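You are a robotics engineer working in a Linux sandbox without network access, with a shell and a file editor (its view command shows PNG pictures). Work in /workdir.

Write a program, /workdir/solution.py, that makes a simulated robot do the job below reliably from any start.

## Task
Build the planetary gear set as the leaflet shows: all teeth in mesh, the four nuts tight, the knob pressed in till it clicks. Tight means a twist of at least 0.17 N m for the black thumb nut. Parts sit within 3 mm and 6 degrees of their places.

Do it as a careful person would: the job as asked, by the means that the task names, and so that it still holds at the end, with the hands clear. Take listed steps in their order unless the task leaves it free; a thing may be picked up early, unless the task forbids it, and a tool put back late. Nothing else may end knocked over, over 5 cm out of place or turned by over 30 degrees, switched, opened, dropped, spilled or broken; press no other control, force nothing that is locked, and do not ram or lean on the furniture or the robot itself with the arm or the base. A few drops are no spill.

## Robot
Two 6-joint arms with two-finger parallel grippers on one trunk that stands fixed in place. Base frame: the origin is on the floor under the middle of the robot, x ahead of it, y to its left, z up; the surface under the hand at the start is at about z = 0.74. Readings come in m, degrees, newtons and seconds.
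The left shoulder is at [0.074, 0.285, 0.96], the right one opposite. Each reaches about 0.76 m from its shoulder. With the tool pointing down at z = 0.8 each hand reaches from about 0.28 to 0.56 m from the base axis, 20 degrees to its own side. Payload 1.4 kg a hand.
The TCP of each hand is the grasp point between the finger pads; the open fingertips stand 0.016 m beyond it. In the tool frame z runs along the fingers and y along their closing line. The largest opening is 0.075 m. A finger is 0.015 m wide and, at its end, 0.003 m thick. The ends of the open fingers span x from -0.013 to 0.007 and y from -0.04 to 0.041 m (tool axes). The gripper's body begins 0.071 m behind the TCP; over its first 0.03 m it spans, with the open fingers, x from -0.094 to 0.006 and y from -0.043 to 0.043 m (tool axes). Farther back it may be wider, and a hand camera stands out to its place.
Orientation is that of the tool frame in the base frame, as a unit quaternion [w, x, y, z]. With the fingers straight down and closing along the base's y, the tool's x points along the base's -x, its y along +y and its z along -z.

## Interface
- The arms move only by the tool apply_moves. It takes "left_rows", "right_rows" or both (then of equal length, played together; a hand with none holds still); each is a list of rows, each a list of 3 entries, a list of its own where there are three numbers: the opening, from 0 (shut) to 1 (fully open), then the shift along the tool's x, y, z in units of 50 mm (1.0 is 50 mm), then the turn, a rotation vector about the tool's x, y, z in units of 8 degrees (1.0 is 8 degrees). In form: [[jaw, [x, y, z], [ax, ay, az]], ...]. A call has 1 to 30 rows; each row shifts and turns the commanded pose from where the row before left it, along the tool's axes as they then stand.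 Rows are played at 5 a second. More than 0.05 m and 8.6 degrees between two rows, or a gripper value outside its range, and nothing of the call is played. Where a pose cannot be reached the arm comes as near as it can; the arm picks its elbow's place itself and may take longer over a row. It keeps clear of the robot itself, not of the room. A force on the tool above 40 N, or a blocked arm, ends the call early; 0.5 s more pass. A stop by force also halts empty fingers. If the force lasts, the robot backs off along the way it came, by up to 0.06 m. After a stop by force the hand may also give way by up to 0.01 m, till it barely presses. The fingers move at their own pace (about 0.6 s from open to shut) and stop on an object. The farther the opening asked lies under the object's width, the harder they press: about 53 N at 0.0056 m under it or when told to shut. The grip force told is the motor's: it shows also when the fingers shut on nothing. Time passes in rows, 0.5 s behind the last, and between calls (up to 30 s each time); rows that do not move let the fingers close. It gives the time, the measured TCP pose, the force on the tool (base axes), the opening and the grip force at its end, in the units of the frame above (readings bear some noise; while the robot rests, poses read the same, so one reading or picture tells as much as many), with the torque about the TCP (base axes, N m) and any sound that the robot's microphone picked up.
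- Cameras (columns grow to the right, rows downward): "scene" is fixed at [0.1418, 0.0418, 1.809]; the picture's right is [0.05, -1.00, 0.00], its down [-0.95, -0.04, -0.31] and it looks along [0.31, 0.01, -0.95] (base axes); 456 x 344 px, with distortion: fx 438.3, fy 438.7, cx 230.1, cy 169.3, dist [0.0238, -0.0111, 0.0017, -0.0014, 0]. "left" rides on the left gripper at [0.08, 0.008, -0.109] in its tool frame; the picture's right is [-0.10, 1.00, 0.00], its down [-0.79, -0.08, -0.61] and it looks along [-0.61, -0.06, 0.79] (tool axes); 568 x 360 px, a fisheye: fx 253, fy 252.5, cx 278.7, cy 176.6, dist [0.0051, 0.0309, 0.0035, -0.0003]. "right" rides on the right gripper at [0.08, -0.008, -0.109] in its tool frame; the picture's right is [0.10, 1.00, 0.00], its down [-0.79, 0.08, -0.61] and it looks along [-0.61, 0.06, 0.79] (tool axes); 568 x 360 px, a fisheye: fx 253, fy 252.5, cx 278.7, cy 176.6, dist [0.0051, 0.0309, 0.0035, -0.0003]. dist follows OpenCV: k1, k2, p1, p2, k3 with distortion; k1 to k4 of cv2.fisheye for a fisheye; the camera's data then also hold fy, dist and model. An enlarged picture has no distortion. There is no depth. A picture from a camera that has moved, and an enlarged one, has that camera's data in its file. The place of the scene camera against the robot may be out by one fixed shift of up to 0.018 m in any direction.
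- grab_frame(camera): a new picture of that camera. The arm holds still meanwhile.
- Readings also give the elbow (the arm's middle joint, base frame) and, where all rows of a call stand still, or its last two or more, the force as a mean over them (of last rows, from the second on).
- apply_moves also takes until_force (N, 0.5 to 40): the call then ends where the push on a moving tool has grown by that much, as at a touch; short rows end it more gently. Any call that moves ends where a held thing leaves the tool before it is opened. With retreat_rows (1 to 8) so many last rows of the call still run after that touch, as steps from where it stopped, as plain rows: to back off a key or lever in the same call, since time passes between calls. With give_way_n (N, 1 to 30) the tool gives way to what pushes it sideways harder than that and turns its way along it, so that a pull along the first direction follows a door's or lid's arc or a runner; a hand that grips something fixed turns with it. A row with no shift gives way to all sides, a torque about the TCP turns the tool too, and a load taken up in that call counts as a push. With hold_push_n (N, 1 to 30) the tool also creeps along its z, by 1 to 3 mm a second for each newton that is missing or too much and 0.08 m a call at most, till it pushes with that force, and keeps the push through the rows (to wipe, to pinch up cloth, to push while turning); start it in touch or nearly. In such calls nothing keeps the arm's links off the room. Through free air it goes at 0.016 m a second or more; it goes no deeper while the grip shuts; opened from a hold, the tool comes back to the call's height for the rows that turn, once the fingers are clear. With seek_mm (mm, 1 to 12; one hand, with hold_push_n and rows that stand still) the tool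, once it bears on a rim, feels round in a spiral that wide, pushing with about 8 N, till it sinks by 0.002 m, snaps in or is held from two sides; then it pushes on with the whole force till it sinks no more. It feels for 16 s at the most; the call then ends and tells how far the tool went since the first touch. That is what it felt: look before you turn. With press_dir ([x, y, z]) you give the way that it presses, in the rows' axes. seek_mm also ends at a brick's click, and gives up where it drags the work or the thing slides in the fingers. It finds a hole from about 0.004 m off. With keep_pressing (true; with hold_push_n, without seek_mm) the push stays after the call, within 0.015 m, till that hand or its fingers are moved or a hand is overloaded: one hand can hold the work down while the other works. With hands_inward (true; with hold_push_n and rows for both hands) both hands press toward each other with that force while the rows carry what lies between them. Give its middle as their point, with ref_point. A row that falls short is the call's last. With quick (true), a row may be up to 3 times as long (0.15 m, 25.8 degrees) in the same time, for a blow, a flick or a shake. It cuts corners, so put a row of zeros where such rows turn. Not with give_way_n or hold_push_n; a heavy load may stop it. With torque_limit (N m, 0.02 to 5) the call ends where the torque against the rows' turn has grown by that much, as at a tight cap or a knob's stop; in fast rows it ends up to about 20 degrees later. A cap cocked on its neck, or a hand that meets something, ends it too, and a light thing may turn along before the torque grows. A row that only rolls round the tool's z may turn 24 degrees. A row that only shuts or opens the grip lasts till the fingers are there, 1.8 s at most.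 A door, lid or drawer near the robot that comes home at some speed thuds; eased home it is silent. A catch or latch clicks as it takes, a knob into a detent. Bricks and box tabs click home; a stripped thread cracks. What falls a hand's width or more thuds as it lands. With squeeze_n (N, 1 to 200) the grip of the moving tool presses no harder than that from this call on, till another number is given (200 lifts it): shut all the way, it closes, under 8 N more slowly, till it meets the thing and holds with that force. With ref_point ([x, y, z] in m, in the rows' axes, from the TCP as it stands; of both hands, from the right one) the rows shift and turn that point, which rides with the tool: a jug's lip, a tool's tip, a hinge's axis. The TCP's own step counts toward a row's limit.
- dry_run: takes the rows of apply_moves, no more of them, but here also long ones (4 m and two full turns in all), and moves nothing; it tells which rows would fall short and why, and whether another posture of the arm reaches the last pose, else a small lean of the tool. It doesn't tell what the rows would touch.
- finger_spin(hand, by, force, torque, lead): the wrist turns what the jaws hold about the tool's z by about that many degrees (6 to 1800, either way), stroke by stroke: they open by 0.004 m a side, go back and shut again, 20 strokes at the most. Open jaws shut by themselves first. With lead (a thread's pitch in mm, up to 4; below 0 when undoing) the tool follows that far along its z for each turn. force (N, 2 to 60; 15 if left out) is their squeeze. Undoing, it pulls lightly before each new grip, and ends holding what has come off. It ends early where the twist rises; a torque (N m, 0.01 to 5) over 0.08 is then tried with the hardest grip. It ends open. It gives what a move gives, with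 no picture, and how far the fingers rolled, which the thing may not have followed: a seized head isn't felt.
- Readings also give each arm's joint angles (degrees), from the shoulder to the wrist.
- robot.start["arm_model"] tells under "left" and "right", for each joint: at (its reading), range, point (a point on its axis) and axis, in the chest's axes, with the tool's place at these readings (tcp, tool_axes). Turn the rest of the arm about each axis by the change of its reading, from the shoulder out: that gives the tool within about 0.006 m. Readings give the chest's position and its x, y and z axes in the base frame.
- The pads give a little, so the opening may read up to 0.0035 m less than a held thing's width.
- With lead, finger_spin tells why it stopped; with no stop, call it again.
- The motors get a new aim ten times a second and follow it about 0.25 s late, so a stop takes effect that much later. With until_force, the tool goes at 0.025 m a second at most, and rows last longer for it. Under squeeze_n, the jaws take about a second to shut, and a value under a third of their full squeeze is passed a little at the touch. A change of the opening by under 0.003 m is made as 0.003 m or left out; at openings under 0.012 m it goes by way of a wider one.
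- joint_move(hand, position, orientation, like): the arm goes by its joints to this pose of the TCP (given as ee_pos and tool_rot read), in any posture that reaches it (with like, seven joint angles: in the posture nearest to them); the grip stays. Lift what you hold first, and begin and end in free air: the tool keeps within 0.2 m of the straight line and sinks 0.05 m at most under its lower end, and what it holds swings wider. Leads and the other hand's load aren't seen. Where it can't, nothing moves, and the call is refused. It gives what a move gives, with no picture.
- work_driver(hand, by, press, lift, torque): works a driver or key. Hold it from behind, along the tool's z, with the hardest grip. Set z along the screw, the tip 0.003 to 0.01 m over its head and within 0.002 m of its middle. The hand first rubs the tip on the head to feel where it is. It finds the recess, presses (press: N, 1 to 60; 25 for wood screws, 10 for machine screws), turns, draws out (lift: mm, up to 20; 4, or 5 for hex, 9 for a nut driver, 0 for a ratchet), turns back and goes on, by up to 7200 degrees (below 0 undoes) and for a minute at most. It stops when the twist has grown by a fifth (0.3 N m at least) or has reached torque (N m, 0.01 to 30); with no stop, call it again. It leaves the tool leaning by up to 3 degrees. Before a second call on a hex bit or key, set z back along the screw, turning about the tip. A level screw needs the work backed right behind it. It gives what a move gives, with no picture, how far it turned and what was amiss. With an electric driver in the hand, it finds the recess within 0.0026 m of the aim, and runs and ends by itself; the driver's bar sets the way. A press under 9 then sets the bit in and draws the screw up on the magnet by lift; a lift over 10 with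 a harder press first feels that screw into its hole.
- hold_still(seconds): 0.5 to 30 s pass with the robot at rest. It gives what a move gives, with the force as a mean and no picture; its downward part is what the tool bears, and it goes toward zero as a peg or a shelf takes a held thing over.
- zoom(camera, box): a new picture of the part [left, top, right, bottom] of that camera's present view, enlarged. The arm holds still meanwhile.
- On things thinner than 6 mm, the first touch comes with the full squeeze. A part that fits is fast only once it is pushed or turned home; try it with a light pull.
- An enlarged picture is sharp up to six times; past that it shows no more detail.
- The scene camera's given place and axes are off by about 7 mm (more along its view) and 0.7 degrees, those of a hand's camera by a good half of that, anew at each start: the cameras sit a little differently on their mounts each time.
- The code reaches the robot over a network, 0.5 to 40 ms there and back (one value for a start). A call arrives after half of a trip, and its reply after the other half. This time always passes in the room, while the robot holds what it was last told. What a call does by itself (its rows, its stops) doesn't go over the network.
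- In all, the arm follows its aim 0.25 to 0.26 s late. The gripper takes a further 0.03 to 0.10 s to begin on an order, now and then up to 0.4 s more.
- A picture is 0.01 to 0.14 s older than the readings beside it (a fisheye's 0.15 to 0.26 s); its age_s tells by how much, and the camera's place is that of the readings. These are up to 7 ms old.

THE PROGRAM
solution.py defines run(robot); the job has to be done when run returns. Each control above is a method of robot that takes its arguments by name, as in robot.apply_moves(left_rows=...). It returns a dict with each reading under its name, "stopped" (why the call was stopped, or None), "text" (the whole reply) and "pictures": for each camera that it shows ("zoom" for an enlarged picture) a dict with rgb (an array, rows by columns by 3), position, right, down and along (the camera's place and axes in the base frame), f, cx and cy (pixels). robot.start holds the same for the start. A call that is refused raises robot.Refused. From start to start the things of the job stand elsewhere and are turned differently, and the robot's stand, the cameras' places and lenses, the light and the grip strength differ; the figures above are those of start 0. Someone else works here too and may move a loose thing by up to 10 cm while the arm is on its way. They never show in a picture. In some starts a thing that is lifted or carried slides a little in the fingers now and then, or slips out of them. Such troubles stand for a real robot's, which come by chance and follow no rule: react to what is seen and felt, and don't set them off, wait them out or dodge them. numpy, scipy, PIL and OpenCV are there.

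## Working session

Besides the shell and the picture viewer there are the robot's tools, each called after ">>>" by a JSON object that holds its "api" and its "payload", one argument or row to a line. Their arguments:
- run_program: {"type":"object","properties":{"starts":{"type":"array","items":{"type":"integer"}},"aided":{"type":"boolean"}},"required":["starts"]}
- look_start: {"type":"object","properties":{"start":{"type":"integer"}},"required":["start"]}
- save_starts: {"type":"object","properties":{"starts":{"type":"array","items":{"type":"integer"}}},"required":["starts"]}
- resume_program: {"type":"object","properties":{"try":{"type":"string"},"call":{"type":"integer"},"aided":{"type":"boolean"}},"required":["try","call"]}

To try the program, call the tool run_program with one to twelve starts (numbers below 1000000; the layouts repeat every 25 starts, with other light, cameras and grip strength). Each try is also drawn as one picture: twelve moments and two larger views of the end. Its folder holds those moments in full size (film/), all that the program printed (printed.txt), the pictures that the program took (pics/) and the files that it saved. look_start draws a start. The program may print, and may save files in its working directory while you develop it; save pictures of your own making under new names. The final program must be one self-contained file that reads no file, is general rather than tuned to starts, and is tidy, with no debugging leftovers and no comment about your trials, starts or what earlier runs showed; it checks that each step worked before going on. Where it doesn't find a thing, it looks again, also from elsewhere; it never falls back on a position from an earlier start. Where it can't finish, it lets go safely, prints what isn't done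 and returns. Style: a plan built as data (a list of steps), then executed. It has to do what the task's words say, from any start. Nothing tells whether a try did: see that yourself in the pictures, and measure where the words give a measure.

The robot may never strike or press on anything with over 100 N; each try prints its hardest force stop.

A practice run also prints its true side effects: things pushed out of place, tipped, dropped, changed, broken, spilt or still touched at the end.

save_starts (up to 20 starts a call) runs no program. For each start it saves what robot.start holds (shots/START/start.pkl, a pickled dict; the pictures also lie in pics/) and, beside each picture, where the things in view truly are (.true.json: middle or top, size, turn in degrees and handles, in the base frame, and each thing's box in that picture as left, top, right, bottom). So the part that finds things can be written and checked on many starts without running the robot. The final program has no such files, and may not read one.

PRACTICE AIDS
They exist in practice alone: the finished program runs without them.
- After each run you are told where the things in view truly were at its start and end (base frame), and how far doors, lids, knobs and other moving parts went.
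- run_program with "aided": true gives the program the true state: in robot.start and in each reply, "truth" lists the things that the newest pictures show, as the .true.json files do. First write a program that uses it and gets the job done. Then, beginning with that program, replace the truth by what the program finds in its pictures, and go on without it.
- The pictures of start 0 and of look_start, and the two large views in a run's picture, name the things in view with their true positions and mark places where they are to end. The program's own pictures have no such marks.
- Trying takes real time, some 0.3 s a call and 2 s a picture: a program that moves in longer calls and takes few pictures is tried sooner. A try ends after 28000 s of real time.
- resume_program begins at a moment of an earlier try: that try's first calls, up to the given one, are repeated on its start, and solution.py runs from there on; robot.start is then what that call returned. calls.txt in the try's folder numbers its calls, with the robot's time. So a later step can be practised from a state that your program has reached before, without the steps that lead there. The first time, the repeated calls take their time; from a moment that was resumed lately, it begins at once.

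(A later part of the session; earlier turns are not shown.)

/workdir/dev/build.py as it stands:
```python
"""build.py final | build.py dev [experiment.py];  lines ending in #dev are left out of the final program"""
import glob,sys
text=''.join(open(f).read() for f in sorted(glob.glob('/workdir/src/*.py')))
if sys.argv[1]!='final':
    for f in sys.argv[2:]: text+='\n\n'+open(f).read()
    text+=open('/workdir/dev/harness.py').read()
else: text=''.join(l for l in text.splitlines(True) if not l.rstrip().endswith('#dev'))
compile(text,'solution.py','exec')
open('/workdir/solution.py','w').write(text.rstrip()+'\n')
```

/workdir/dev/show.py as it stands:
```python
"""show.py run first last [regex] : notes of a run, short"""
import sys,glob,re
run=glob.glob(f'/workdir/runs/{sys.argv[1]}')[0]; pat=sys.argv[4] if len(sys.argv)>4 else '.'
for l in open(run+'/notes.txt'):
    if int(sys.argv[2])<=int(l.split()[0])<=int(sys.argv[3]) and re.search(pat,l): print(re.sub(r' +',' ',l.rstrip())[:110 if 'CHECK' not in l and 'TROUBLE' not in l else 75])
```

```bash
cd /workdir; sed -n 280,498p src/70_builder.py
```

```text
        if arm.settle(tool, UP * 0.01, 1.5 * MM * leeway) > 3 * MM * leeway:
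            self.let_go(arm, grasp.opening, lift)
            raise Trouble(f"the hand did not get to the {thing.shape.name}")
        in_hand = inverse(arm.tool) @ thing.frame
        arm.set_opening(0)
        note("  grip", gap6(difference(tool, arm.tool)), "width", arm.width / MM)  #dev
        if abs(arm.width / MM - hold.width + 0.5) > 2.5:
            self.let_go(arm, grasp.opening, lift)
            raise Trouble(f"the {thing.shape.name} was not gripped")
        axis, centre = in_hand[:3, 2], carry(in_hand, grasp.centre)
        in_hand = turned(in_hand, swing(axis, unit(axis * ([0, 1, 0] if hold is BY_ITS_ENDS else [1, 0, 1]))), centre)
        arm.held = Thing(thing.shape, shifted(in_hand, [0, -centre[1], 0]), hold=hold)

    def let_go(self, arm, opening, lift):
        arm.relax()
        arm.set_opening(opening, 2)
        arm.held = None
        arm.glide(shifted(arm.goal, UP * lift), pace=0.01)

    def still_there(self, arm, thing):
        """Measures a part once more from just above. Where the bin hides it, or on a second try, the measure from before may stand."""
        view = arm.zoom(thing.middle + AXES * (thing.shape.size / 2 + 5 * MM), 1.0)
        if view is None or not self.bench.furniture.shows(view.eye, thing.middle):
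            return
        fit = fit_shape([view], thing.shape, thing.frame, self.bench.assembly() + arm.in_view(), (5, 3, 2, 1, 0.6), np.array([5, 5, 3]) * MM, 1.5 * DEG)
        change = difference(fit.frame, thing.frame, thing.shape.middle)
        keep(thing.shape.name, view, [(thing.shape, fit.frame)], fit.score)  #dev
        note("  again", thing.shape.name, fit.score, gap6(change))  #dev
        if fit.score > 0.45 and norm(change[:3]) < 9 * MM and norm(change[3:5]) < 7 * DEG:
            thing.frame = levelled(thing.shape, fit.frame)
        elif thing.failures < 2:
            raise Trouble(f"the {thing.shape.name} is not where it was")

    def check_grip(self, arm):
        if arm.held and arm.has_lost():
            raise Trouble(f"the {arm.held.shape.name} has left the fingers")

    def sight_held(self, arm):
        """Measures how the part sits in the fingers. True if it was made out."""
        self.check_grip(arm)
        shape, guess = arm.held.shape, arm.tool @ arm.held.frame
        view, others = arm.zoom(carry(guess, shape.points), 1.4), self.bench.assembly() + [arm.fingers()]
        guess = view.frame @ inverse(arm.mount) @ arm.held.frame
        fit, free = (fit_shape([view], shape, guess, others, (3, 2, 1, 0.6), 2 * MM, np.array([play, play, 3]) * DEG) for play in (0.3, 4))
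        note("  held tight", fit.score, "free", free.score, gap6(np.kron(np.eye(2), arm.tool[:3, :3].T) @ difference(free.frame, fit.frame)))  #dev
        if free.score > fit.score + 0.04:
            fit = free
        if fit.score < 0.55:
            starts = [turned(guess, rot(arm.tool[:3, 1] * angle * DEG), carry(arm.tool, UP * 0.01)) for angle in (-24, -12, 0, 12, 24)]
            fit = max([fit] + [fit_spins([view], shape, start, others, reaches=(7, 5, 3, 2, 1, 0.6), shift=6 * MM) for start in starts], key=Fit.merit)
        keep("held", view, [(shape, fit.frame)], fit.score)  #dev
        note("  held", fit.score, gap6(np.kron(np.eye(2), arm.tool[:3, :3].T) @ difference(fit.frame, guess, shape.middle)))  #dev
        if fit.score > 0.4:
            arm.held.frame = arm.mount @ inverse(view.frame) @ fit.frame
        return fit.score > 0.4

    def spare_points(self, thing):
        """Bare spots of the table for a part, each with a cost that varies after setbacks."""
        relief, radius, dice = self.bench.relief(thing), thing.shape.size / 2, np.random.default_rng(self.setbacks)
        points = [np.array([x - max(radius - 0.025, 0), y * side, TABLE]) for (x, y), side in product(SPARE_SPOTS, (1, -1))]
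        return [(2 * norm(point - thing.middle) + dice.uniform(0, min(self.setbacks, 3)), point)
                for point in points if relief.room(point[None], round(radius + 0.025, 2)) > -MM]

    def spare_places(self, thing):
        """How a part can be set down on the bare table for a better grip: standing, or as it lies."""
        shape, relief, standing, lying = thing.shape, self.bench.relief(thing), [], []
        for (cost, point), turn in product(self.spare_points(thing), np.arange(0, 360, 20) * DEG):
            standing.append((cost, pose(rz(turn), point + UP * 2.5 * MM)))
            frame = resting(shape, shifted(turned(thing.frame, rz(turn), thing.middle), point - thing.middle), TABLE + 2.5 * MM)
            lying.append((cost + (2 * righting_cost(self.arms, shape, frame, relief) if tilt(frame) > 45 * DEG else 0), frame))
        return [Purpose("lay", 10, lying, any_turn=False)] + [Purpose("stand", 4, standing)] * (shape is not KNOB)

    def last_resort(self, arm):
        """Setting the held part down from straight above, however it sits in the fingers."""
        height = max(carry(arm.held.frame, arm.held.shape.points)[:, 2].max(), 16 * MM) + 3 * MM
        return Purpose("leave", 30, [(cost, aimed(point + UP * height, turn * DEG) @ arm.held.frame)
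                                     for (cost, point), turn in product(self.spare_points(self.taken), range(-90, 91, 30))])

    def put_down(self, arm, purposes):
        """Sets the held part on the table."""
        for lift in (0.03, 0.012):
            self.check_grip(arm)
            options = [(purpose.cost, *best_placing(arm, inverse(arm.held.frame), arm.width, purpose, self.bench.relief()))
                       for purpose in [*purposes, self.last_resort(arm)]]
            *_, target, opening = min(options, key=lambda option: option[0] + option[1])
            self.go(arm, None if target is None else shifted(target, UP * lift) @ inverse(arm.held.frame))
            self.sight_held(arm)
        arm.glide(shifted(target, -UP * 4.5 * MM) @ inverse(arm.held.frame), pace=0.002, rest=1)
        frame = resting(arm.held.shape, arm.tool @ arm.held.frame, TABLE)
        note("  put", arm.held.shape.name, frame[:3, 3] / MM, "tilt", tilt(frame) / DEG, "lean", 180 - tilt(arm.tool) / DEG, arm.force)  #dev
        self.bench.loose.append(Thing(arm.held.shape, frame, 9, True, self.taken.failures - 1))
        self.let_go(arm, opening, 0.03)

    def best_grasp(self, thing, step):
        """How to take a part: for a step if it can be held that way, else to set it down again. None if there is no way."""
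        holds, relief = [HOLDS[thing.shape], replace(HOLDS[thing.shape], attitudes=ASKEW)], self.bench.relief(thing)
        if thing.shape is BUSHING:
            ways = thing.frame, thing.frame @ pose(rx(np.pi), 2 * BUSHING.middle)
            thing.frame = min(ways, key=lambda frame: (tilt(frame) > 120 * DEG, righting_cost(self.arms, BUSHING, frame, relief)))
            if tilt(thing.frame) > 60 * DEG:
                beside_a_mat = thing.middle[0] > 0.36 and thing.failures % 2 == 0
                holds.insert(0 if beside_a_mat else 1, BY_ITS_ENDS)
        purposes = [self.fitting(step, thing.frame)] if step else []
        purposes += [] if step and self.is_threaded(step, thing.frame) else self.spare_places(thing)
        return next(filter(None, (choose_grasp(self.arms, thing, hold, purposes, self.bench, thing) for hold in holds)), None)

    def pick_up(self, thing, step=None):
        """Takes a part. Returns the grasp, or None if there is none."""
        grasp = self.best_grasp(thing, step)
        thing.failures += 1
        if grasp:
            arm, self.taken = grasp.arm, thing
            note(" grasp", thing.shape.name, arm.side, grasp.purpose.name, "lean", 180 - tilt(thing.frame @ grasp.grip) / DEG, "in part", 180 - tilt(grasp.grip) / DEG, "roll", np.arcsin(grasp.grip[2, 1]) / DEG, "open", grasp.opening / MM)  #dev
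            self.take_hold(thing, grasp, self.still_there)
            self.bench.loose.remove(thing)
            if not (step and self.is_threaded(step, thing.frame)):
                arm.glide(shifted(arm.goal, UP * 0.025), pace=0.008)
            self.check_grip(arm)
        return grasp

    def make_room(self, thing):
        """Sets aside a neighbour of a part that cannot be got at."""
        near = [other for other in self.bench.loose if other is not thing and norm(other.middle - thing.middle) < 0.11]
        for other in sorted(near, key=lambda other: norm(other.middle - thing.middle + [0.03, 0, 0])):
            if other in self.bench.loose and self.examine(other) and (grasp := self.pick_up(other)):
                return self.put_down(grasp.arm, [grasp.purpose])
        raise Trouble(f"the {thing.shape.name} cannot be got at")

    def fetch(self, step):
        """Takes a part for this step, setting it down for a new grip where need be. Returns the arm that has it."""
        for _ in range(7):
            thing = self.find(step.shape)
            grasp = self.pick_up(thing, step)
            if grasp and grasp.purpose.name == "fit":
                return grasp.arm
            if grasp:
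                self.put_down(grasp.arm, [grasp.purpose])
            elif thing.failures > 1:
                self.make_room(thing)
        raise Trouble(f"there is no good grip on the {step.shape.name}")

    # ---- fitting parts

    def meshing_turn(self, step):
        """The turn on the base at which a gear's teeth fall into the gaps of those that are there."""
        built = [(other.shape, frame) for other, frame in self.bench.built.items()]
        if step.shape is PLANET:
            ring, way = self.bench.built[PLAN[0]], heading(step.spot)
            return way + 3 * wrap(spin(ring) - way, RING.period) + ring[:3, 3] @ flat(way + np.pi / 2) / (18 * MM)
        turns = np.array([2 * heading(frame[:3, 3]) - spin(frame) for shape, frame in built if shape is PLANET]) + SUN.period / 2
        return np.angle(np.exp(12j * turns).sum()) / 12

    def places(self, step):
        """The frames on the base in which a step's part may rest."""
        if step.shape in (PLANET, SUN):
            turns = self.meshing_turn(step) + np.arange(12) * step.shape.period
        else:
            turns = np.arange(45, 405, 90 if step.shape is BRIDGE else 15) * DEG
        return [pose(rz(turn), step.spot + UP * step.rest * MM) for turn in turns]

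    def is_threaded(self, step, frame):
        """Whether a part is well past its first gate."""
        local = inverse(self.bench.base) @ frame
        return norm((local[:3, 3] - step.spot)[:2]) < 5 * MM and local[2, 3] < (step.gates[0] - 4) * MM and tilt(local) < 12 * DEG

    def fitting(self, step, frame):
        """The seats for a part that is now in this pose; once it is threaded on, only the nearest."""
        seats = [(0, self.bench.base @ place) for place in self.places(step)]
        if self.is_threaded(step, frame):
            seat = min((seat for _, seat in seats), key=lambda seat: norm(difference(seat, frame)[3:]))
            return Purpose("fit", 0, [(0, shifted(seat, (frame - seat)[:3, 3] * [1, 1, 0]))], 0.02, 15, False)
        return Purpose("fit", 0, seats, (step.gates[0] - step.rest + 8) * MM, MOST_LEAN.get(step.shape, 15), step.shape is not BRIDGE)

    def line_up(self, arm, step):
        """Brings the held part just above its first gate, by sight. Returns its pose at rest, and the opening to let go with."""
        purpose = self.fitting(step, arm.tool @ arm.held.frame)
        if self.is_threaded(step, arm.tool @ arm.held.frame):
            return purpose.targets[0][1], arm.width + 11 * MM
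        _, seat, opening = best_placing(arm, shifted(inverse(arm.held.frame), UP * 2 * MM), arm.held.hold.width * MM, purpose, self.bench.relief())
        if seat is None:
            raise Trouble(f"the {step.shape.name} sits badly in the fingers")
        place, above = inverse(self.bench.base) @ seat, pose(position=UP * (purpose.lift - 4 * MM))
        self.go(arm, shifted(seat @ above, UP * 4 * MM) @ inverse(arm.held.frame))
        if not self.sight_held(arm):
            raise Trouble(f"the {step.shape.name} is not seen in the fingers")
        if 180 - tilt(arm.held.frame) / DEG > purpose.most_lean + 12:
            raise Trouble(f"the {step.shape.name} has turned in the fingers")
        for attempt in range(5):
            self.check_grip(arm)
            if not self.sight_base(arm) and step.shape is not KNOB:
                raise Trouble("the base is not where it was")
            seat = self.bench.base @ place
            if step.shape not in (PLANET, SUN, BRIDGE):
                seat = seat @ pose(rz(spin(inverse(seat) @ arm.tool @ arm.held.frame)))
            miss = difference(seat @ above, arm.tool @ arm.held.frame)
            note(" miss", gap6(miss), true_miss(arm, step))  #dev
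            if norm(miss[:2]) < (1.3 + 0.3 * attempt) * MM and norm(miss[3:]) < (1.2 + 0.3 * attempt) * DEG:
                return seat, opening
            arm.settle(seat @ above @ inverse(arm.held.frame), arm.held.frame[:3, 3], 1 * MM)
        raise Trouble(f"the {step.shape.name} could not be lined up")

    def height(self, arm):
        """How many mm the held part is above the underside of the base."""
        return (arm.tool @ arm.held.frame - self.bench.base)[2, 3] / MM

    def hand_for(self, arm, seat, level, turn=0):
        """The tool's pose with the held part straight above its seat, at a height in mm and turned by some degrees."""
        return shifted(seat @ pose(rz(turn * DEG)), UP * (self.bench.base[2, 3] + level * MM - seat[2, 3])) @ inverse(arm.held.frame)

    def sink(self, arm, seat, level, wiggles):
        """Lets the held part down to a height, with a few newtons, small turns and nudges where it sticks. True if it got there."""
        ways, stuck = [(0, NUDGES[0]), *zip(wiggles, NUDGES[1:])], False
        aim = seat
        while ways and (before := self.height(arm)) > level:
            (turn, nudge), (stride, push) = ways[0], (3, 3) if stuck else (20, 0)
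            arm.glide(self.hand_for(arm, shifted(aim, [*nudge, 0]), max(level - 3.5, before - stride), turn), pace=0.003 if turn else 0.0013, push=-UP * push, rest=1)
            self.check_grip(arm)
            note("  sink", level, "turn", turn, "at", self.height(arm), gap6(difference(arm.tool @ arm.held.frame, seat))[[0, 1, 3, 4, 5]], arm.force)  #dev
            if not turn:
```

```bash
cd /workdir; cat src/50_bench.py src/60_moves.py src/65_grasps.py src/90_run.py
```

```text
# ---------------------------------------------------------------- what is known of the table

BIN_TOP, LEAFLET_SLOPE = TABLE + 0.086, np.tan(29 * DEG)


class Relief:
    """How high things stand on the table, cell by cell."""
    CORNER, CELL, COUNT = np.array([0.1, -0.8]), 1 * MM, np.array([800, 1600])

    def __init__(self, heights=TABLE):
        self.heights, self.grown = np.full(self.COUNT, heights, np.float32), {}

    def cells(self, points):
        index = np.clip(((points[..., :2] - self.CORNER) / self.CELL).astype(int), 0, self.COUNT - 1)
        return index[..., 0], index[..., 1]

    def add(self, points):
        np.maximum.at(self.heights, self.cells(points), points[:, 2].astype(np.float32))
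        self.grown = {}
        return self

    def add_slope(self, foot, skew, middle):
        """A card that leans away from the robot, with its foot at x = foot + skew * y."""
        x, y = (self.CORNER[k] + np.arange(self.COUNT[k]) * self.CELL for k in range(2))
        rise = np.minimum((x[:, None] - foot - skew * y) / LEAFLET_SLOPE, 0.3) * (np.abs(y - middle) < 0.26)
        self.heights, self.grown = np.maximum(self.heights, (TABLE + rise).astype(np.float32)), {}
        return self

    def room(self, points, margin):
        """How far the points are, at the least, above whatever stands within the margin of them."""
        if margin not in self.grown:
            self.grown[margin] = cv2.dilate(self.heights, np.ones((2 * round(margin / self.CELL) + 1,) * 2, np.uint8))
        return (points[..., 2] - self.grown[margin][self.cells(points)]).min(-1)

    def shows(self, eye, point):
        """Whether the line of sight to a point is free, but for its last stretch."""
        return self.room(np.linspace(eye, point + unit(eye - point) * 0.035, 40), 2 * MM) > 0


@dataclass(eq=False)
class Thing:
    """A loose part. Until it is measured from near by, its frame only tells about where it is."""
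    shape: Shape
    frame: np.ndarray
    votes: float = 1.0
    measured: bool = False
    failures: int = 0
    hold: object = None

    @property
    def middle(self):
        return carry(self.frame, self.shape.middle)

    @property
    def bottom(self):
        return carry(self.frame, self.shape.points)[:, 2].min()

    @property
    def is_doubtful(self):
        return not self.measured and self.votes < 0.45

    def is_like(self, other):
        return other.shape is self.shape and norm((other.middle - self.middle)[:2]) < 0.012 + self.shape.size / 4

    def skin(self):
        if self.measured or self.shape is not KNOB:
            return carry(self.frame, self.shape.skin)
        return carry(self.frame, KNOB.skin * [1.6, 1.6, 1.2])


class Bench:
    """The base with the parts that are on it, the loose parts, and the things that must not be touched."""

    def __init__(self):
        self.base, self.built, self.surveyed = None, {}, False
        self.loose, self.leads, self.empty_spots = [], [], []
        self.furniture = Relief().add_slope(0.63, 0, 0.08)
        self.unknown = Relief(self.furniture.heights)
        self.unknown.heights[280:] = np.maximum(self.unknown.heights[280:], TABLE + 0.05)
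        self.unknown.heights[250:, :520] = BIN_TOP

    def assembly(self, without=None):
        """The base and the parts on it, as (shape, frame)."""
        return [(BASE, self.base)] + [(step.shape, self.base @ frame) for step, frame in self.built.items() if step is not without]

    def relief(self, without=None):
        relief = Relief((self.furniture if self.surveyed else self.unknown).heights)
        for thing in self.loose:
            if thing is not without:
                relief.add(thing.skin())
        for shape, frame in self.assembly(without) if self.base is not None and without is not BASE else ():
            relief.add(carry(frame, shape.skin))
        return relief

    def note_furniture(self, views):
        """Finds the leaflet by the marks printed on it, and the bin by its colour. Each view comes with its fingers."""
        points = landmarks([view for view, _ in views])
        feet = points[:, 0] - (points[:, 2] - TABLE) * LEAFLET_SLOPE
        marks = (points[:, 2] > TABLE + 0.04) & (points[:, 2] < TABLE + 0.3) & (np.abs(feet - self.base[0, 3] - 0.15) < 0.1)
        feet, sides = feet[marks], points[marks, 1]
        lines = [(foot, skew) for foot in np.arange(0.58, 0.8, 0.004) for skew in np.arange(-0.26, 0.27, 0.02)]
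        foot, skew = max(lines, key=lambda line: np.exp(-((feet - line[0] - line[1] * sides) / 0.008) ** 2).sum())
        on_card = np.abs(feet - foot - skew * sides) < 0.01
        if on_card.sum() >= 12:
            self.furniture = Relief().add_slope(foot - 6 * MM, skew, np.percentile(sides[on_card], [2, 98]).mean())
        for view, fingers in views:
            low, high = Plan(view, TABLE, fingers), Plan(view, BIN_TOP, fingers)
            self.furniture.add(high.points[low.bin_cells() & high.bin_cells()])
        self.surveyed = True

    def note_parts(self, views, wanted):
        """Notes where wide pictures seem to show missing parts, and takes the likeliest leads as the wanted parts."""
        plans = [Plan(view, TABLE + 0.016, fingers) for view, fingers in views]
        for shape in [shape for shape in SPOT_RADII if wanted.count(shape) > len(self.parts(shape))]:
            spots = [spot for plan in plans for spot in plan.spots(shape) if self.in_the_open(spot[1], plan.view.eye)]
            while spots:
                best = max(spots, key=lambda spot: spot[0])[1]
                near = [norm(point - best) < 0.012 + shape.size / 4 for _, point in spots]
                votes, points = zip(*compress(spots, near))
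                point, spots = np.average(points, 0, votes), list(compress(spots, np.logical_not(near)))
                votes = sum(votes) / (1 + max(len(votes), sum(plan.shows(point) for plan in plans)))
                lead = Thing(shape, pose(position=[*point[:2], TABLE + 5 * MM]), votes)
                lead.votes /= 5 ** sum(lead.is_like(other) for other in self.empty_spots)
                self.leads.append(lead)
        for lead in sorted(self.leads, key=lambda lead: -lead.votes):
            if not self.is_vacant(lead.middle, lead.shape):
                self.leads.remove(lead)
            elif len(self.parts(lead.shape)) < wanted.count(lead.shape):
                self.leads.remove(lead)
                self.loose.append(lead)

    def forget(self, thing):
        """Notes that a part is not where it was thought to be."""
        self.loose.remove(thing)
        self.empty_spots.append(thing)
        self.leads = [lead for lead in self.leads if not lead.is_like(thing)]

    def floors(self, point):
        """The heights at which a part may lie there."""
        levels = [3] if np.abs(carry(inverse(self.base), point)[:2]).max() > 0.06 else []
        if norm((point - self.base[:3, 3])[:2]) < 0.1:
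            levels += [PLATE] + [level for count, level in ((1, 28), (6, 39), (11, 50)) if len(self.built) >= count]
        return TABLE + np.array(levels) * MM

    def parts(self, shape):
        return [thing for thing in self.loose if thing.shape is shape]

    def in_the_open(self, point, eye):
        return 0.17 < point[0] < 0.76 and -0.6 < point[1] < 0.72 and self.furniture.room(np.linspace(eye, point, 60), MM) > 0

    def is_vacant(self, point, shape):
        """Whether no known part lies at a point."""
        known = [(thing.shape, thing.frame) for thing in self.loose] + self.assembly()[1:]
        if shape is NUT:
            known += [(BASE, self.base)]
        for other, frame in known:
            distance = norm((point - carry(frame, other.middle))[:2])
            if {RING: 0.045, BASE: 0.06}.get(other, 0) * (other is not shape) <= distance < {BASE: 0.08, BRIDGE: 0.04}.get(other, other.radius + 8 * MM):
                return False
        return True


# ---------------------------------------------------------------- getting about

CRUISE = TABLE + 0.05


def travel(arm, target, relief, rest=2):
    """Takes the hand and what it holds to a pose, as low as is clear. True if nothing stopped it."""
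    cloud = hand_skin(arm.width, arm.opening)[::3]
    if arm.held:
        cloud = np.vstack([cloud, carry(arm.held.frame, arm.held.shape.points)])

    def raised(frame, lift):
        return arm.tool_at(arm.solve(shifted(frame, UP * lift)))

    def lift_for(frame, least=TABLE):
        lift = max(least - carry(frame, cloud)[:, 2].min(), 0)
        while lift < 0.15 and (room := relief.room(carry(raised(frame, lift), cloud), 14 * MM)) < 14 * MM:
            lift += min(16 * MM - room, 0.03)
        return lift

    if not arm.in_step or arm.rows > 40:
        if not arm.in_step or relief.room(carry(arm.goal, cloud), 5 * MM) < 8 * MM:
            arm.glide(raised(arm.goal, lift_for(arm.goal) + 5 * MM), pace=0.012)
        arm.get_in_step()
    start, first, last = arm.goal, arm.aim, arm.solve(target)
    target = arm.tool_at(last)
    count = int(max(norm(target[:3, 3] - start[:3, 3]) / 0.025, np.abs(last - first).max() / (7 * DEG))) + 1
    frames = [pose(arm.tool_at(first + (last - first) * share)[:3, :3], blend(start, target, share)[:3, 3])
              for share in np.linspace(0, 1, count + 1)]
    least = CRUISE if norm((target - start)[:2, 3]) > 0.06 else TABLE
    lifts = maximum_filter1d([lift_for(frame, least) for frame in frames], 5, mode="nearest")
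    way = [raised(frame, lift) for frame, lift in zip(frames, lifts)]
    commands = arm.line(way[0], 0.02) + arm.line(way[0], 0.02) if lifts[0] > 0 else []
    commands += [command for frame in way[1:] for command in arm.line(frame, 0.04)]
    if lifts[-1] > 0:
        commands += arm.line(way[-1], 0.02) + arm.line(target, 0.015)
    if rest:
        commands[-1:] = np.linspace(([arm.command] + commands)[-2], commands[-1], 6)[[3, 4, 5]]
    if not arm.play(commands, rest):
        return False
    if rest:
        arm.learn_sag()
    return True


def viewpoint(arm, point, spot, bench, aside=0.0, lean=0.0):
    """A clear pose from which the camera sees a point at about that spot of the tool's frame, or None."""
    cloud, relief, options = hand_skin(FULL_OPENING)[::3], bench.relief(), []
    radial = heading(point - SHOULDERS[arm.side])
    for back, turn, tip in product((0, 0.025, 0.05, 0.09), np.array([0, -20, 20, -45, 45, -70, 70]) * DEG, np.arange(-20, 50, 10) * DEG):
        cost = back / 0.03 + abs(turn) / (35 * DEG) + abs(tip - lean) / (30 * DEG)
        if options and cost > min(options)[0]:
            continue
        tool = aimed(point, radial + aside + turn, tip) @ pose(position=-np.array(spot) - UP * back)
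        cost += arm.strain(tool)
        if cost < np.inf and relief.room(carry(tool, cloud), 10 * MM) > 10 * MM and bench.furniture.shows(carry(tool, arm.mount[:3, 3]), point):
            options.append((cost, len(options), tool))
    return min(options)[2] if options else None


# ---------------------------------------------------------------- choosing a grip

@dataclass(frozen=True)
class Hold:
    """Where the pads take a part: points between them and the width in mm, and in degrees the turn between such grips
    and the tool's attitudes in the part, as (lean, roll)."""
    centres: tuple
    width: float
    every: float = 15
    attitudes: tuple = tuple((lean, 0) for lean in np.arange(-90, 91, 7.5))


HOLDS = {STUD: Hold(((0, 0, 30),), 8), RING: Hold(((0, 58.7, 13), (0, -58.7, 13)), 14.5),
         BRIDGE: Hold(((36, 0, 7), (-36, 0, 7)), 22, 90), PLANET: Hold(((0, 0, 20.5),), 22), SUN: Hold(((0, 0, 20.5),), 22),
         BUSHING: Hold(((0, 0, 19), (0, 0, 14)), 12.3), NUT: Hold(((0, 0, 10.5),), 23.5), KNOB: Hold(((0, 0, 49),), 33.5)}
BY_ITS_ENDS = Hold(((0, 0, 13),), 26, 10, ((0, 90), (0, -90)))
ASKEW = tuple(product(np.arange(-142.5, 143, 7.5), (0, -7, 7, -14, 14)))
ELBOW_ROOM = ((0.0, 8 * MM, 4 * MM), (0.5, 6 * MM, 2 * MM), (1.5, 3.5 * MM, 1 * MM))


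@dataclass(eq=False)
class Purpose:
    """Why a part is taken: the poses it may be put in, each with a cost, and whether they cover all its turns alike."""
    name: str
    cost: float
    targets: list
    lift: float = 0.03
    most_lean: float = 90
    any_turn: bool = True


@dataclass
class Grasp:
    """The tool in a part's frame, with the point between the pads, and how wide to open for it."""
    arm: Arm
    hold: Hold
    grip: np.ndarray
    centre: np.ndarray
    opening: float
    purpose: Purpose


def free_opening(relief, tool, width, floor=TABLE):
    """A cost, and the widest opening with which the hand is clear in this pose."""
    for cost, gap, margin in ELBOW_ROOM:
        opening = min(width + 2 * gap, FULL_OPENING)
        cloud = carry(tool, hand_skin(opening))
        if relief.room(cloud, margin) > 0.8 * MM and cloud[:, 2].min() > floor + 0.8 * MM:
            return cost, opening
    return np.inf, width


def pose_cost(arm, tool, lift):
    """How awkward it is to come down into a pose from that much higher."""
    if tool[2, 2] > -np.cos(63 * DEG) or (strain := arm.strain(tool)) == np.inf:
        return np.inf
    return (strain + arm.strain(shifted(tool, UP * lift))) / 2


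def best_placing(arm, grip, width, purpose, relief):
    """The cheapest of the target poses of a held part, as (cost, target, opening to let go with)."""
    best = np.inf, None, width
    costs = [extra + pose_cost(arm, target @ grip, purpose.lift) for extra, target in purpose.targets]
    for index in np.argsort(costs):
        if costs[index] >= best[0]:
            break
        target = purpose.targets[index][1]
        cost, opening = free_opening(relief, target @ grip, width)
        if costs[index] + cost < best[0] and relief.room(carry(target @ grip, hand_skin(width)), 1 * MM) > 0.5 * MM:
            best = costs[index] + cost, target, opening
    return best


def choose_grasp(arms, thing, hold, purposes, bench, without):
    """The cheapest way to take a part for one of the purposes, or None. The more often that has failed, the more it varies."""
    crowded, cleared = bench.relief(), bench.relief(without)
    width, floor, options = hold.width * MM, max(thing.bottom, TABLE), []
    frame = resting(thing.shape, thing.frame, floor)
    level = heading(frame[2, :2]) if hold.every < 90 and tilt(frame) > 2 * DEG else 0.0
    whims = np.random.default_rng(abs(thing.failures)).uniform(0, np.clip(thing.failures, 0, 3), 360)
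    for arm, centre, turn, (lean, roll) in product(arms, hold.centres, np.arange(0, 360, hold.every), hold.attitudes):
        grip = pose(rz(level + turn * DEG)) @ pose(rx(roll * DEG) @ ry(-lean * DEG) @ POINTING_DOWN, np.array(centre) * MM)
        if (cost := pose_cost(arm, frame @ grip, 0.035)) < np.inf:
            options.append((cost + whims[turn] + abs(lean) / 25 + abs(roll) / 10 + 3 * abs((frame @ grip)[2, 1]), arm, centre, lean, grip))
    placings, best, least = {}, None, np.inf
    for first_cost, arm, centre, lean, centred in sorted(options, key=lambda option: option[0]):
        for depth in (6.5, 5, 3.5, 2):
            grip = centred @ pose(position=[1 * MM, 0, (depth - 16) * MM])
            tool, cost = frame @ grip, first_cost + 0.25 * (6.5 - depth)
            if cost + min((purpose.cost for purpose in purposes if abs(lean) <= purpose.most_lean), default=np.inf) >= least:
                break
            tightness, opening = free_opening(crowded, tool, width, floor)
            cost += tightness + 1.5 * (not bench.furniture.shows(carry(shifted(tool, UP * 0.03), arm.mount[:3, 3]), thing.middle))
            if cost >= least or cleared.room(carry(tool, hand_skin(width, (width + opening) / 2)), 1 * MM) < 0.5 * MM:
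                continue
            for purpose in purposes:
                if cost + purpose.cost < least and abs(lean) <= purpose.most_lean:
                    key = purpose, arm, centre, lean, depth, purpose.any_turn and hold is not BY_ITS_ENDS or grip.tobytes()
                    if key not in placings:
                        placings[key] = purpose.cost + best_placing(arm, grip, width, purpose, cleared)[0]
                    if cost + placings[key] < least:
                        best, least = Grasp(arm, hold, grip, centred[:3, 3], opening, purpose), cost + placings[key]
    return best


def righting_cost(arms, shape, frame, relief):
    """How awkward it is to take a lying part from the side of its top, so that it can be stood up."""
    hold, way, least = HOLDS[shape], heading(-frame[:3, 2]), 5
    for arm, (turn, lean) in product(arms, ((0, 45 * DEG), (np.pi, -45 * DEG))):
        tool = aimed(carry(frame, np.array(hold.centres[0]) * MM), way + turn, lean) @ pose(position=-UP * 16 * MM)
        if (cost := pose_cost(arm, tool, 0.03)) < least:
            least = min(least, cost + free_opening(relief, tool, hold.width * MM, 0)[0])
    return least




def run(robot):
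    left = Builder(robot).build(PLAN)
    print("Not done: " + ", ".join(step.shape.name for step in left) if left else "The gear set is built.")
```

```bash
cd /workdir; for s in 45 46; do echo == $s; python dev/show.py 033_start$s 0 9999 'TROUBLE|STEP.*nut|seen nut|again nut|grasp nut|put nut' | cut -c1-260 | tail -40; done
```

```text
== 45
791 seen nut 0.28 tilt 112.33 [347.3 -238.5 756.5] moved [4.6 -11.3 4.0]
795 seen nut 0.41 tilt 111.42 [246.3 -58.0 760.1] moved [0.4 20.6 7.6]
798 seen nut 0.34 tilt 71.49 [251.7 -70.5 751.4] moved [5.8 8.2 -1.1]
823 seen nut 0.51 tilt 96.23 [339.1 70.2 756.4] moved [1.0 -24.5 3.9]
824 seen nut 0.35 tilt 95.96 [339.2 70.9 757.8] moved [0.1 0.7 1.3]
828 seen nut 0.47 tilt 94.43 [336.0 69.1 757.2] moved [-3.2 -1.1 0.8]
832 seen nut 0.40 tilt 74.76 [345.5 -66.6 780.6] moved [-13.8 1.0 28.1]
835 seen nut 0.43 tilt 91.90 [349.7 -56.3 780.0] moved [-9.6 11.3 27.5]
839 seen nut 0.38 tilt 57.21 [264.8 67.2 754.2] moved [10.8 -10.8 1.7]
843 seen nut 0.47 tilt 26.93 [267.4 63.8 753.1] moved [13.3 -14.1 0.6]
846 seen nut 0.46 tilt 119.46 [307.9 104.8 750.4] moved [-9.1 -2.5 -2.1]
849 seen nut 0.48 tilt 92.77 [323.5 107.7 789.1] moved [6.5 0.4 36.6]
850 TROUBLE no nut was found ri(1,0,z14) su(0,1,z14) br(0,-1,z40) bu(-0,-0,
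867 STEP 14 nut
870 seen nut 0.76 tilt 99.45 [347.4 -34.2 754.9] moved [-25.7 -5.7 2.4]
871 seen nut 0.72 tilt 99.70 [347.1 -33.7 753.4] moved [-0.3 0.6 -1.5]
873 seen nut 0.74 tilt 98.57 [346.6 -33.8 751.6] moved [-0.5 -0.1 -1.8]
873 TROUBLE the nut cannot be got at ri(1,0,z14) su(0,1,z14) br(0,-1,z40) b
876 STEP 14 nut
878 seen nut 0.71 tilt 98.19 [346.8 -33.6 751.1] moved [0.2 0.2 -0.5]
878 TROUBLE the nut cannot be got at ri(1,0,z14) su(0,1,z14) br(0,-1,z40) b
881 STEP 14 nut
883 seen nut 0.73 tilt 97.82 [347.6 -32.8 750.6] moved [0.7 0.8 -0.5]
883 TROUBLE the nut cannot be got at ri(1,0,z14) su(0,1,z14) br(0,-1,z40) b
886 STEP 14 nut
889 seen nut 0.73 tilt 97.89 [347.1 -33.0 749.3] moved [-0.5 -0.2 -1.3]
889 TROUBLE the nut cannot be got at ri(1,0,z14) su(0,1,z14) br(0,-1,z40) b
892 STEP 14 nut
894 seen nut 0.73 tilt 98.03 [347.5 -33.2 748.2] moved [0.4 -0.2 -1.1]
894 TROUBLE the nut cannot be got at ri(1,0,z14) su(0,1,z14) br(0,-1,z40) b
897 STEP 14 nut
899 seen nut 0.94 tilt 99.76 [346.6 -33.5 747.1] moved [-0.9 -0.3 -1.1]
899 TROUBLE the nut cannot be got at ri(1,0,z14) su(0,1,z14) br(0,-1,z40) b
902 STEP 14 nut
905 seen nut 0.35 tilt 94.09 [351.7 -28.4 765.3] moved [5.1 5.1 18.2]
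908 seen nut 0.90 tilt 99.60 [347.3 -34.9 747.1] moved [0.7 -1.3 0.0]
908 TROUBLE the nut cannot be got at ri(1,0,z14) su(0,1,z14) br(0,-1,z40) b
911 STEP 14 nut
913 seen nut 0.86 tilt 100.49 [346.1 -32.5 746.9] moved [-1.2 2.4 -0.2]
913 TROUBLE the nut cannot be got at ri(1,0,z14) su(0,1,z14) br(0,-1,z40) b
== 46
1135 seen nut 0.34 tilt 83.25 [536.7 -366.1 755.9] moved [-4.8 -11.6 2.5]
1139 seen nut 0.43 tilt 140.20 [524.4 -356.7 749.5] moved [-17.2 -2.2 -3.9]
1142 seen nut 0.32 tilt 52.01 [584.2 -244.8 754.5] moved [15.8 -14.4 2.0]
1145 seen nut 0.32 tilt 121.31 [565.6 -231.1 756.9] moved [-2.8 -0.7 4.4]
1149 seen nut 0.19 tilt 111.70 [504.5 -222.6 756.6] moved [-12.5 -16.2 4.1]
1152 seen nut 0.29 tilt 82.29 [530.2 -216.1 755.4] moved [13.2 -9.6 2.9]
1155 seen nut 0.44 tilt 130.41 [573.8 -353.7 756.6] moved [14.0 -21.8 4.1]
1159 seen nut 0.39 tilt 121.64 [555.5 -356.5 758.1] moved [-4.3 -24.5 5.6]
1182 seen nut 0.26 tilt 54.81 [607.5 -278.9 753.4] moved [7.2 -19.9 0.9]
1186 seen nut 0.30 tilt 74.66 [606.5 -254.2 756.2] moved [6.1 4.8 3.7]
1189 seen nut 0.37 tilt 83.51 [424.2 -364.0 756.3] moved [1.4 -15.8 3.8]
1192 seen nut 0.48 tilt 132.47 [452.8 -348.9 759.3] moved [30.0 -0.7 6.8]
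1195 seen nut 0.37 tilt 67.94 [394.2 -311.4 755.3] moved [-11.4 -21.2 2.8]
1199 seen nut 0.29 tilt 90.44 [407.3 -301.0 754.2] moved [1.7 -10.8 1.7]
1202 seen nut 0.25 tilt 105.91 [545.3 -329.4 755.7] moved [18.3 -20.2 3.2]
1205 seen nut 0.31 tilt 112.24 [530.6 -319.9 756.0] moved [3.7 -10.7 3.5]
1229 seen nut 0.21 tilt 61.82 [651.0 -330.4 755.1] moved [8.1 -18.9 2.6]
1232 seen nut 0.23 tilt 31.52 [676.2 -310.4 752.4] moved [33.4 1.1 -0.1]
1235 seen nut 0.15 tilt 4.87 [339.3 -188.3 750.7] moved [29.5 -6.3 -1.8]
1239 seen nut 0.27 tilt 110.76 [320.0 -188.5 755.6] moved [10.2 -6.5 3.1]
1243 seen nut 0.33 tilt 76.50 [366.4 89.3 780.4] moved [-5.0 17.1 27.9]
1247 seen nut 0.50 tilt 81.12 [353.0 58.6 756.6] moved [-18.4 -13.5 4.1]
1248 seen nut 0.71 tilt 81.57 [354.6 43.7 754.8] moved [1.6 -14.9 -1.8]
1250 seen nut 0.60 tilt 88.53 [352.9 45.4 753.5] moved [-1.7 1.7 -1.3]
1250 TROUBLE the nut cannot be got at ri(0,0,z14) su(0,0,z14) br(0,0,z40) p
1253 STEP 14 nut
1255 seen nut 0.70 tilt 92.08 [353.7 44.4 752.2] moved [0.8 -1.0 -1.4]
1255 TROUBLE the nut cannot be got at ri(0,0,z14) su(0,0,z14) br(0,0,z40) p
1258 STEP 14 nut
1261 seen nut 0.72 tilt 91.46 [354.7 43.5 751.6] moved [1.0 -0.9 -0.6]
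1261 TROUBLE the nut cannot be got at ri(0,0,z14) su(0,0,z14) br(0,0,z40) p
1264 STEP 14 nut
1266 seen nut 0.78 tilt 91.78 [355.9 42.7 751.0] moved [1.2 -0.8 -0.6]
1266 TROUBLE the nut cannot be got at ri(0,0,z14) su(0,0,z14) br(0,0,z40) p
1269 STEP 14 nut
1271 seen nut 0.61 tilt 92.41 [356.1 42.1 750.2] moved [0.3 -0.6 -0.8]
1271 TROUBLE the nut cannot be got at ri(0,0,z14) su(0,0,z14) br(0,0,z40) p
1274 STEP 14 nut
1277 seen nut 0.60 tilt 91.49 [356.9 41.7 749.8] moved [0.8 -0.3 -0.4]
1277 TROUBLE the nut cannot be got at ri(0,0,z14) su(0,0,z14) br(0,0,z40) p
```

```bash
cd /workdir; cat dev/off.py; cat tmp/t4.py; cat dev/fits.py | head -40; cat exp/e4.py
```

```text
"""offline helpers: the dev build with a dummy robot"""
import sys,time,gzip,pickle,glob,os
sys.path.insert(0,'/workdir/dev')
os.system('cd /workdir && python dev/build.py dev exp/e4.py >/dev/null')
g={'__name__':'sol'}; exec(open('/workdir/solution.py').read(),g); globals().update({k:v for k,v in g.items() if not k.startswith('__')})
class R:
    log=[0]; Refused=Exception
g['_REC'][0]=R(); g['note']=lambda *a: None; g['keep']=lambda *a: None
def load_log(run):
    run='/workdir/runs/'+run; log=pickle.load(open(run+'/log.pkl','rb'))
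    fs=sorted((f for f in glob.glob(run+'/pics/*.png') if not os.path.basename(f).startswith('000_')),key=lambda f:int(os.path.basename(f).split('_')[0]))
    k=max(0,len(fs)-sum(len(r['pictures']) for _,_,r in log[1:]))
    for name,kw,r in log[1:]:
        for c,p in r['pictures'].items(): p['file']=fs[k]; k+=1
    return log
def view_at(b,log,i):
    """(view, fingers) of call i"""
    side=log[i][1]['camera']; arm=b.arms[side=='right']; p=dict(list(log[i][2]['pictures'].values())[0]); p['rgb']=cv2.imread(p['file'])[:,:,::-1].copy()
    arm.take(reading(log,i,side)); arm.slack=np.zeros(6); return arm.view(p),arm.fingers()
def surveys(b,log,last):
    idx=[i for i in range(1,last) if log[i][0]=='grab_frame' and reading(log,i,log[i][1]['camera'])[log[i][1]['camera']+'_ee_pos'][2]>0.88]
    return idx
def states(run): return sorted(int(f.split('_')[-1][:-4]) for f in glob.glob(f'/workdir/runs/{run}/state_*.pkl'))
def reading(log,i,side): return next(r for _,_,r in log[i::-1] if side+'_ee_pos' in r)
import sys; sys.path.insert(0,'/workdir/dev')
from off import *
b=restore('032_start5',782); b.bench.leads=[]; b.bench.empty_spots=[]
F=pickle.load(open('/workdir/runs/032_start5/fits.pkl','rb'))
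th=Thing(NUT,[f for f in F if f[0]==796][0][4][0][1],1,True); b.bench.loose=[th]
for k in range(4):
    th.failures=k; t=time.time(); gr=b.best_grasp(th,PLAN[13]); print(gr and (gr.arm.side,gr.purpose.name,round(180-tilt(th.frame@gr.grip)/DEG),round(180-tilt(gr.grip)/DEG),gr.opening,(th.frame@gr.grip)[:3,0].round(2)),round(time.time()-t,1))
b=restore('032_start16',states('032_start16')[-1]); b.bench.leads=[]; b.bench.empty_spots=[]
F=pickle.load(open('/workdir/runs/032_start16/fits.pkl','rb'))
for c in (226,228,242):
  th=b.bench.parts(BUSHING)[0]; th.frame=levelled(BUSHING,[f for f in F if f[0]==c][0][4][0][1]); th.measured=True
  for k in range(2):
    th.failures=k; t=time.time(); gr=b.best_grasp(th,PLAN[4]); print(c,gr and (gr.arm.side,gr.purpose.name,round(180-tilt(th.frame@gr.grip)/DEG),round(180-tilt(gr.grip)/DEG),gr.opening,(th.frame@gr.grip)[:3,0].round(2)),round(time.time()-t,1))
  if c==228: b.bench.loose=[th]
b=restore('032_start5',134); b.bench.leads=[]; b.bench.empty_spots=[]
F=pickle.load(open('/workdir/runs/032_start5/fits.pkl','rb'))
th=min(b.bench.parts(BUSHING),key=lambda t:t.middle[0]); th.frame=levelled(BUSHING,[f for f in F if f[0]==139][0][4][0][1]); th.measured=True
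for k in range(3):
    t=time.time(); gr=b.best_grasp(th,PLAN[1]); print(gr and (gr.arm.side,gr.purpose.name,round(180-tilt(th.frame@gr.grip)/DEG),round(180-tilt(gr.grip)/DEG),gr.opening),round(time.time()-t,1))
    if gr.purpose.name=='fit': break
    c,target,o=best_placing(gr.arm,gr.grip,gr.hold.width*MM,gr.purpose,b.bench.relief(th)); th.frame=resting(BUSHING,target,TABLE); print(c,th.middle)
"""fits.py run first last [tag] [cols] : montage of the kept fits"""
from rec import *
def load_fits(run):
    d=glob.glob(f'/workdir/runs/{run}')[0]; log=load_log(d); out=[]
    for i,tag,number,frame,things,score in pickle.load(open(d+'/fits.pkl','rb')):
        p=list(log[number][2]['pictures'].values())[0]; out.append((i,tag,p,frame,[(globals()[n.upper()] if n!='fingers' else finger_shape(log[number][2].get('left_grip_width' if log[number][1]['camera']=='left' else 'right_grip_width',.075)),f) for n,f in things],score))
    return log,out
if __name__=='__main__':
    log,F=load_fits(sys.argv[1]); ims=[]; tag=sys.argv[4] if len(sys.argv)>4 else ''
    for i,t,p,frame,things,score in F:
        if int(sys.argv[2])<=i<=int(sys.argv[3]) and (tag in ('','all') or t in tag.split(',')): ims.append(draw(View(rgb(p),frame),things,text=f'{i} {t} {score:.2f}'))
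    cols=int(sys.argv[5]) if len(sys.argv)>5 else min(len(ims),4 if len(ims)>6 else 3); montage(ims,cols,min(1,1800/568/cols),'/workdir/tmp/m.png')
RESUME = None
SKIP_TIGHTEN = False
def experiment(robot):
    if SKIP_TIGHTEN: Builder.tighten = lambda self, step: None
    b = restore(*RESUME) if RESUME else Builder(robot)
    left = b.build([s for s in PLAN if s not in b.bench.built or s.finish and b.bench.built[s][2, 3] > (s.home + 0.1) * MM])
    print("left", [s.shape.name for s in left])
```

```bash
cd /workdir; python dev/show.py 033_start45 0 9999 'TROUBLE|STEP.*nut|again nut|grasp nut|put nut|grip|seen nut 0.[5-9]' | cut -c1-200 | awk '$1>440 && $1<800' | head -70; echo; python dev/show.py 033_start46 0 9999 'TROUBLE|STEP.*nut|again nut|grasp nut|put nut|grip|seen nut 0.[5-9]' | cut -c1-200 | awk '$1>700 && $1<1140'| head -60
```

```text
444 grip [1.0 1.1 1.9 -0.2 -0.3 -0.2] width 20.80
461 STEP 11 nut
465 seen nut 0.93 tilt 0.33 [436.6 -50.0 753.8] moved [2.2 -0.0 1.3]
465 grasp nut right fit lean 0.00 in part 0.00 roll 0.00 open 39.50
468 again nut 0.90 [0.0 -0.1 0.2 -0.2 0.2 0.1]
470 grip [0.7 0.1 1.2 -0.3 -0.3 0.1] width 22.20
537 STEP 12 nut
541 seen nut 0.91 tilt 0.55 [454.0 -99.2 753.8] moved [2.7 -0.7 1.3]
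541 grasp nut right fit lean 0.00 in part 0.00 roll 0.00 open 39.50
543 again nut 0.96 [-0.2 0.4 -0.1 -0.4 0.3 0.1]
545 grip [-0.6 0.2 0.0 0.1 -0.2 -0.0] width 21.80
612 STEP 13 nut
616 seen nut 0.94 tilt 0.82 [456.6 -162.0 753.3] moved [1.0 0.7 0.8]
616 grasp nut right fit lean 0.00 in part 0.00 roll 0.00 open 39.50
618 again nut 0.95 [0.0 1.2 -0.5 -0.4 0.5 0.0]
620 grip [0.8 1.1 1.0 -0.0 -0.4 0.4] width 22.40
684 STEP 14 nut
689 seen nut 0.83 tilt 88.76 [412.6 -344.4 751.1] moved [-1.7 2.2 -2.3]
689 grasp nut right lay lean 0.00 in part 90.00 roll 0.00 open 35.50
698 TROUBLE the hand did not get to the nut ri(1,0,z14) su(0,1,z14) br(0,-1
701 STEP 14 nut
708 seen nut 0.72 tilt 89.23 [390.2 -343.5 751.3] moved [-22.3 0.9 0.3]
709 seen nut 0.76 tilt 89.37 [390.3 -343.5 751.3] moved [0.1 -0.0 -0.0]
709 grasp nut right lay lean 0.00 in part 90.00 roll 0.00 open 39.50
715 grip [0.9 0.7 1.3 0.2 -0.2 0.4] width 22.00
723 put nut [335.5 -307.6 751.7] tilt 90.50 lean 1.17 [-2.6 1.1 9.3]

739 STEP 14 nut
759 seen nut 0.50 tilt 137.52 [486.4 -353.4 753.4] moved [-20.5 4.1 0.9]
760 seen nut 0.50 tilt 137.43 [470.6 -353.9 752.8] moved [-15.9 -0.5 -0.6]
760 grasp nut right lay lean 47.43 in part 90.00 roll 0.00 open 39.50
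762 again nut 0.15 [-0.6 0.1 -1.3 -1.4 0.3 0.2]
762 TROUBLE the nut is not where it was ri(0,0,z14) su(0,0,z14) br(0,0,z40)
765 STEP 14 nut
884 TROUBLE no nut was found ri(0,0,z14) su(0,0,z14) br(0,0,z40) pl(-0,0,z1
902 STEP 14 nut
1007 seen nut 0.50 tilt 137.03 [495.5 -353.0 754.0] moved [-19.8 5.8 1.5]
1008 seen nut 0.50 tilt 39.88 [476.8 -351.0 751.0] moved [-18.7 2.1 -3.0]
1008 grasp nut right stand lean 2.38 in part 37.50 roll 0.00 open 39.50
1014 grip [1.1 -0.8 2.1 -0.3 -0.2 -0.2] width 0.00
1017 TROUBLE the nut was not gripped ri(0,0,z14) su(0,0,z14) br(0,0,z40) pl
1020 STEP 14 nut
1127 seen nut 0.50 tilt 137.48 [541.6 -354.5 753.4] moved [-0.1 -0.4 -0.4]
1127 grasp nut right lay lean 47.48 in part 90.00 roll 0.00 open 39.50
1130 again nut 0.16 [0.4 0.5 -1.3 -0.7 -0.0 -0.1]
1130 TROUBLE the nut is not where it was ri(0,0,z14) su(0,0,z14) br(0,0,z40
1133 STEP 14 nut
```

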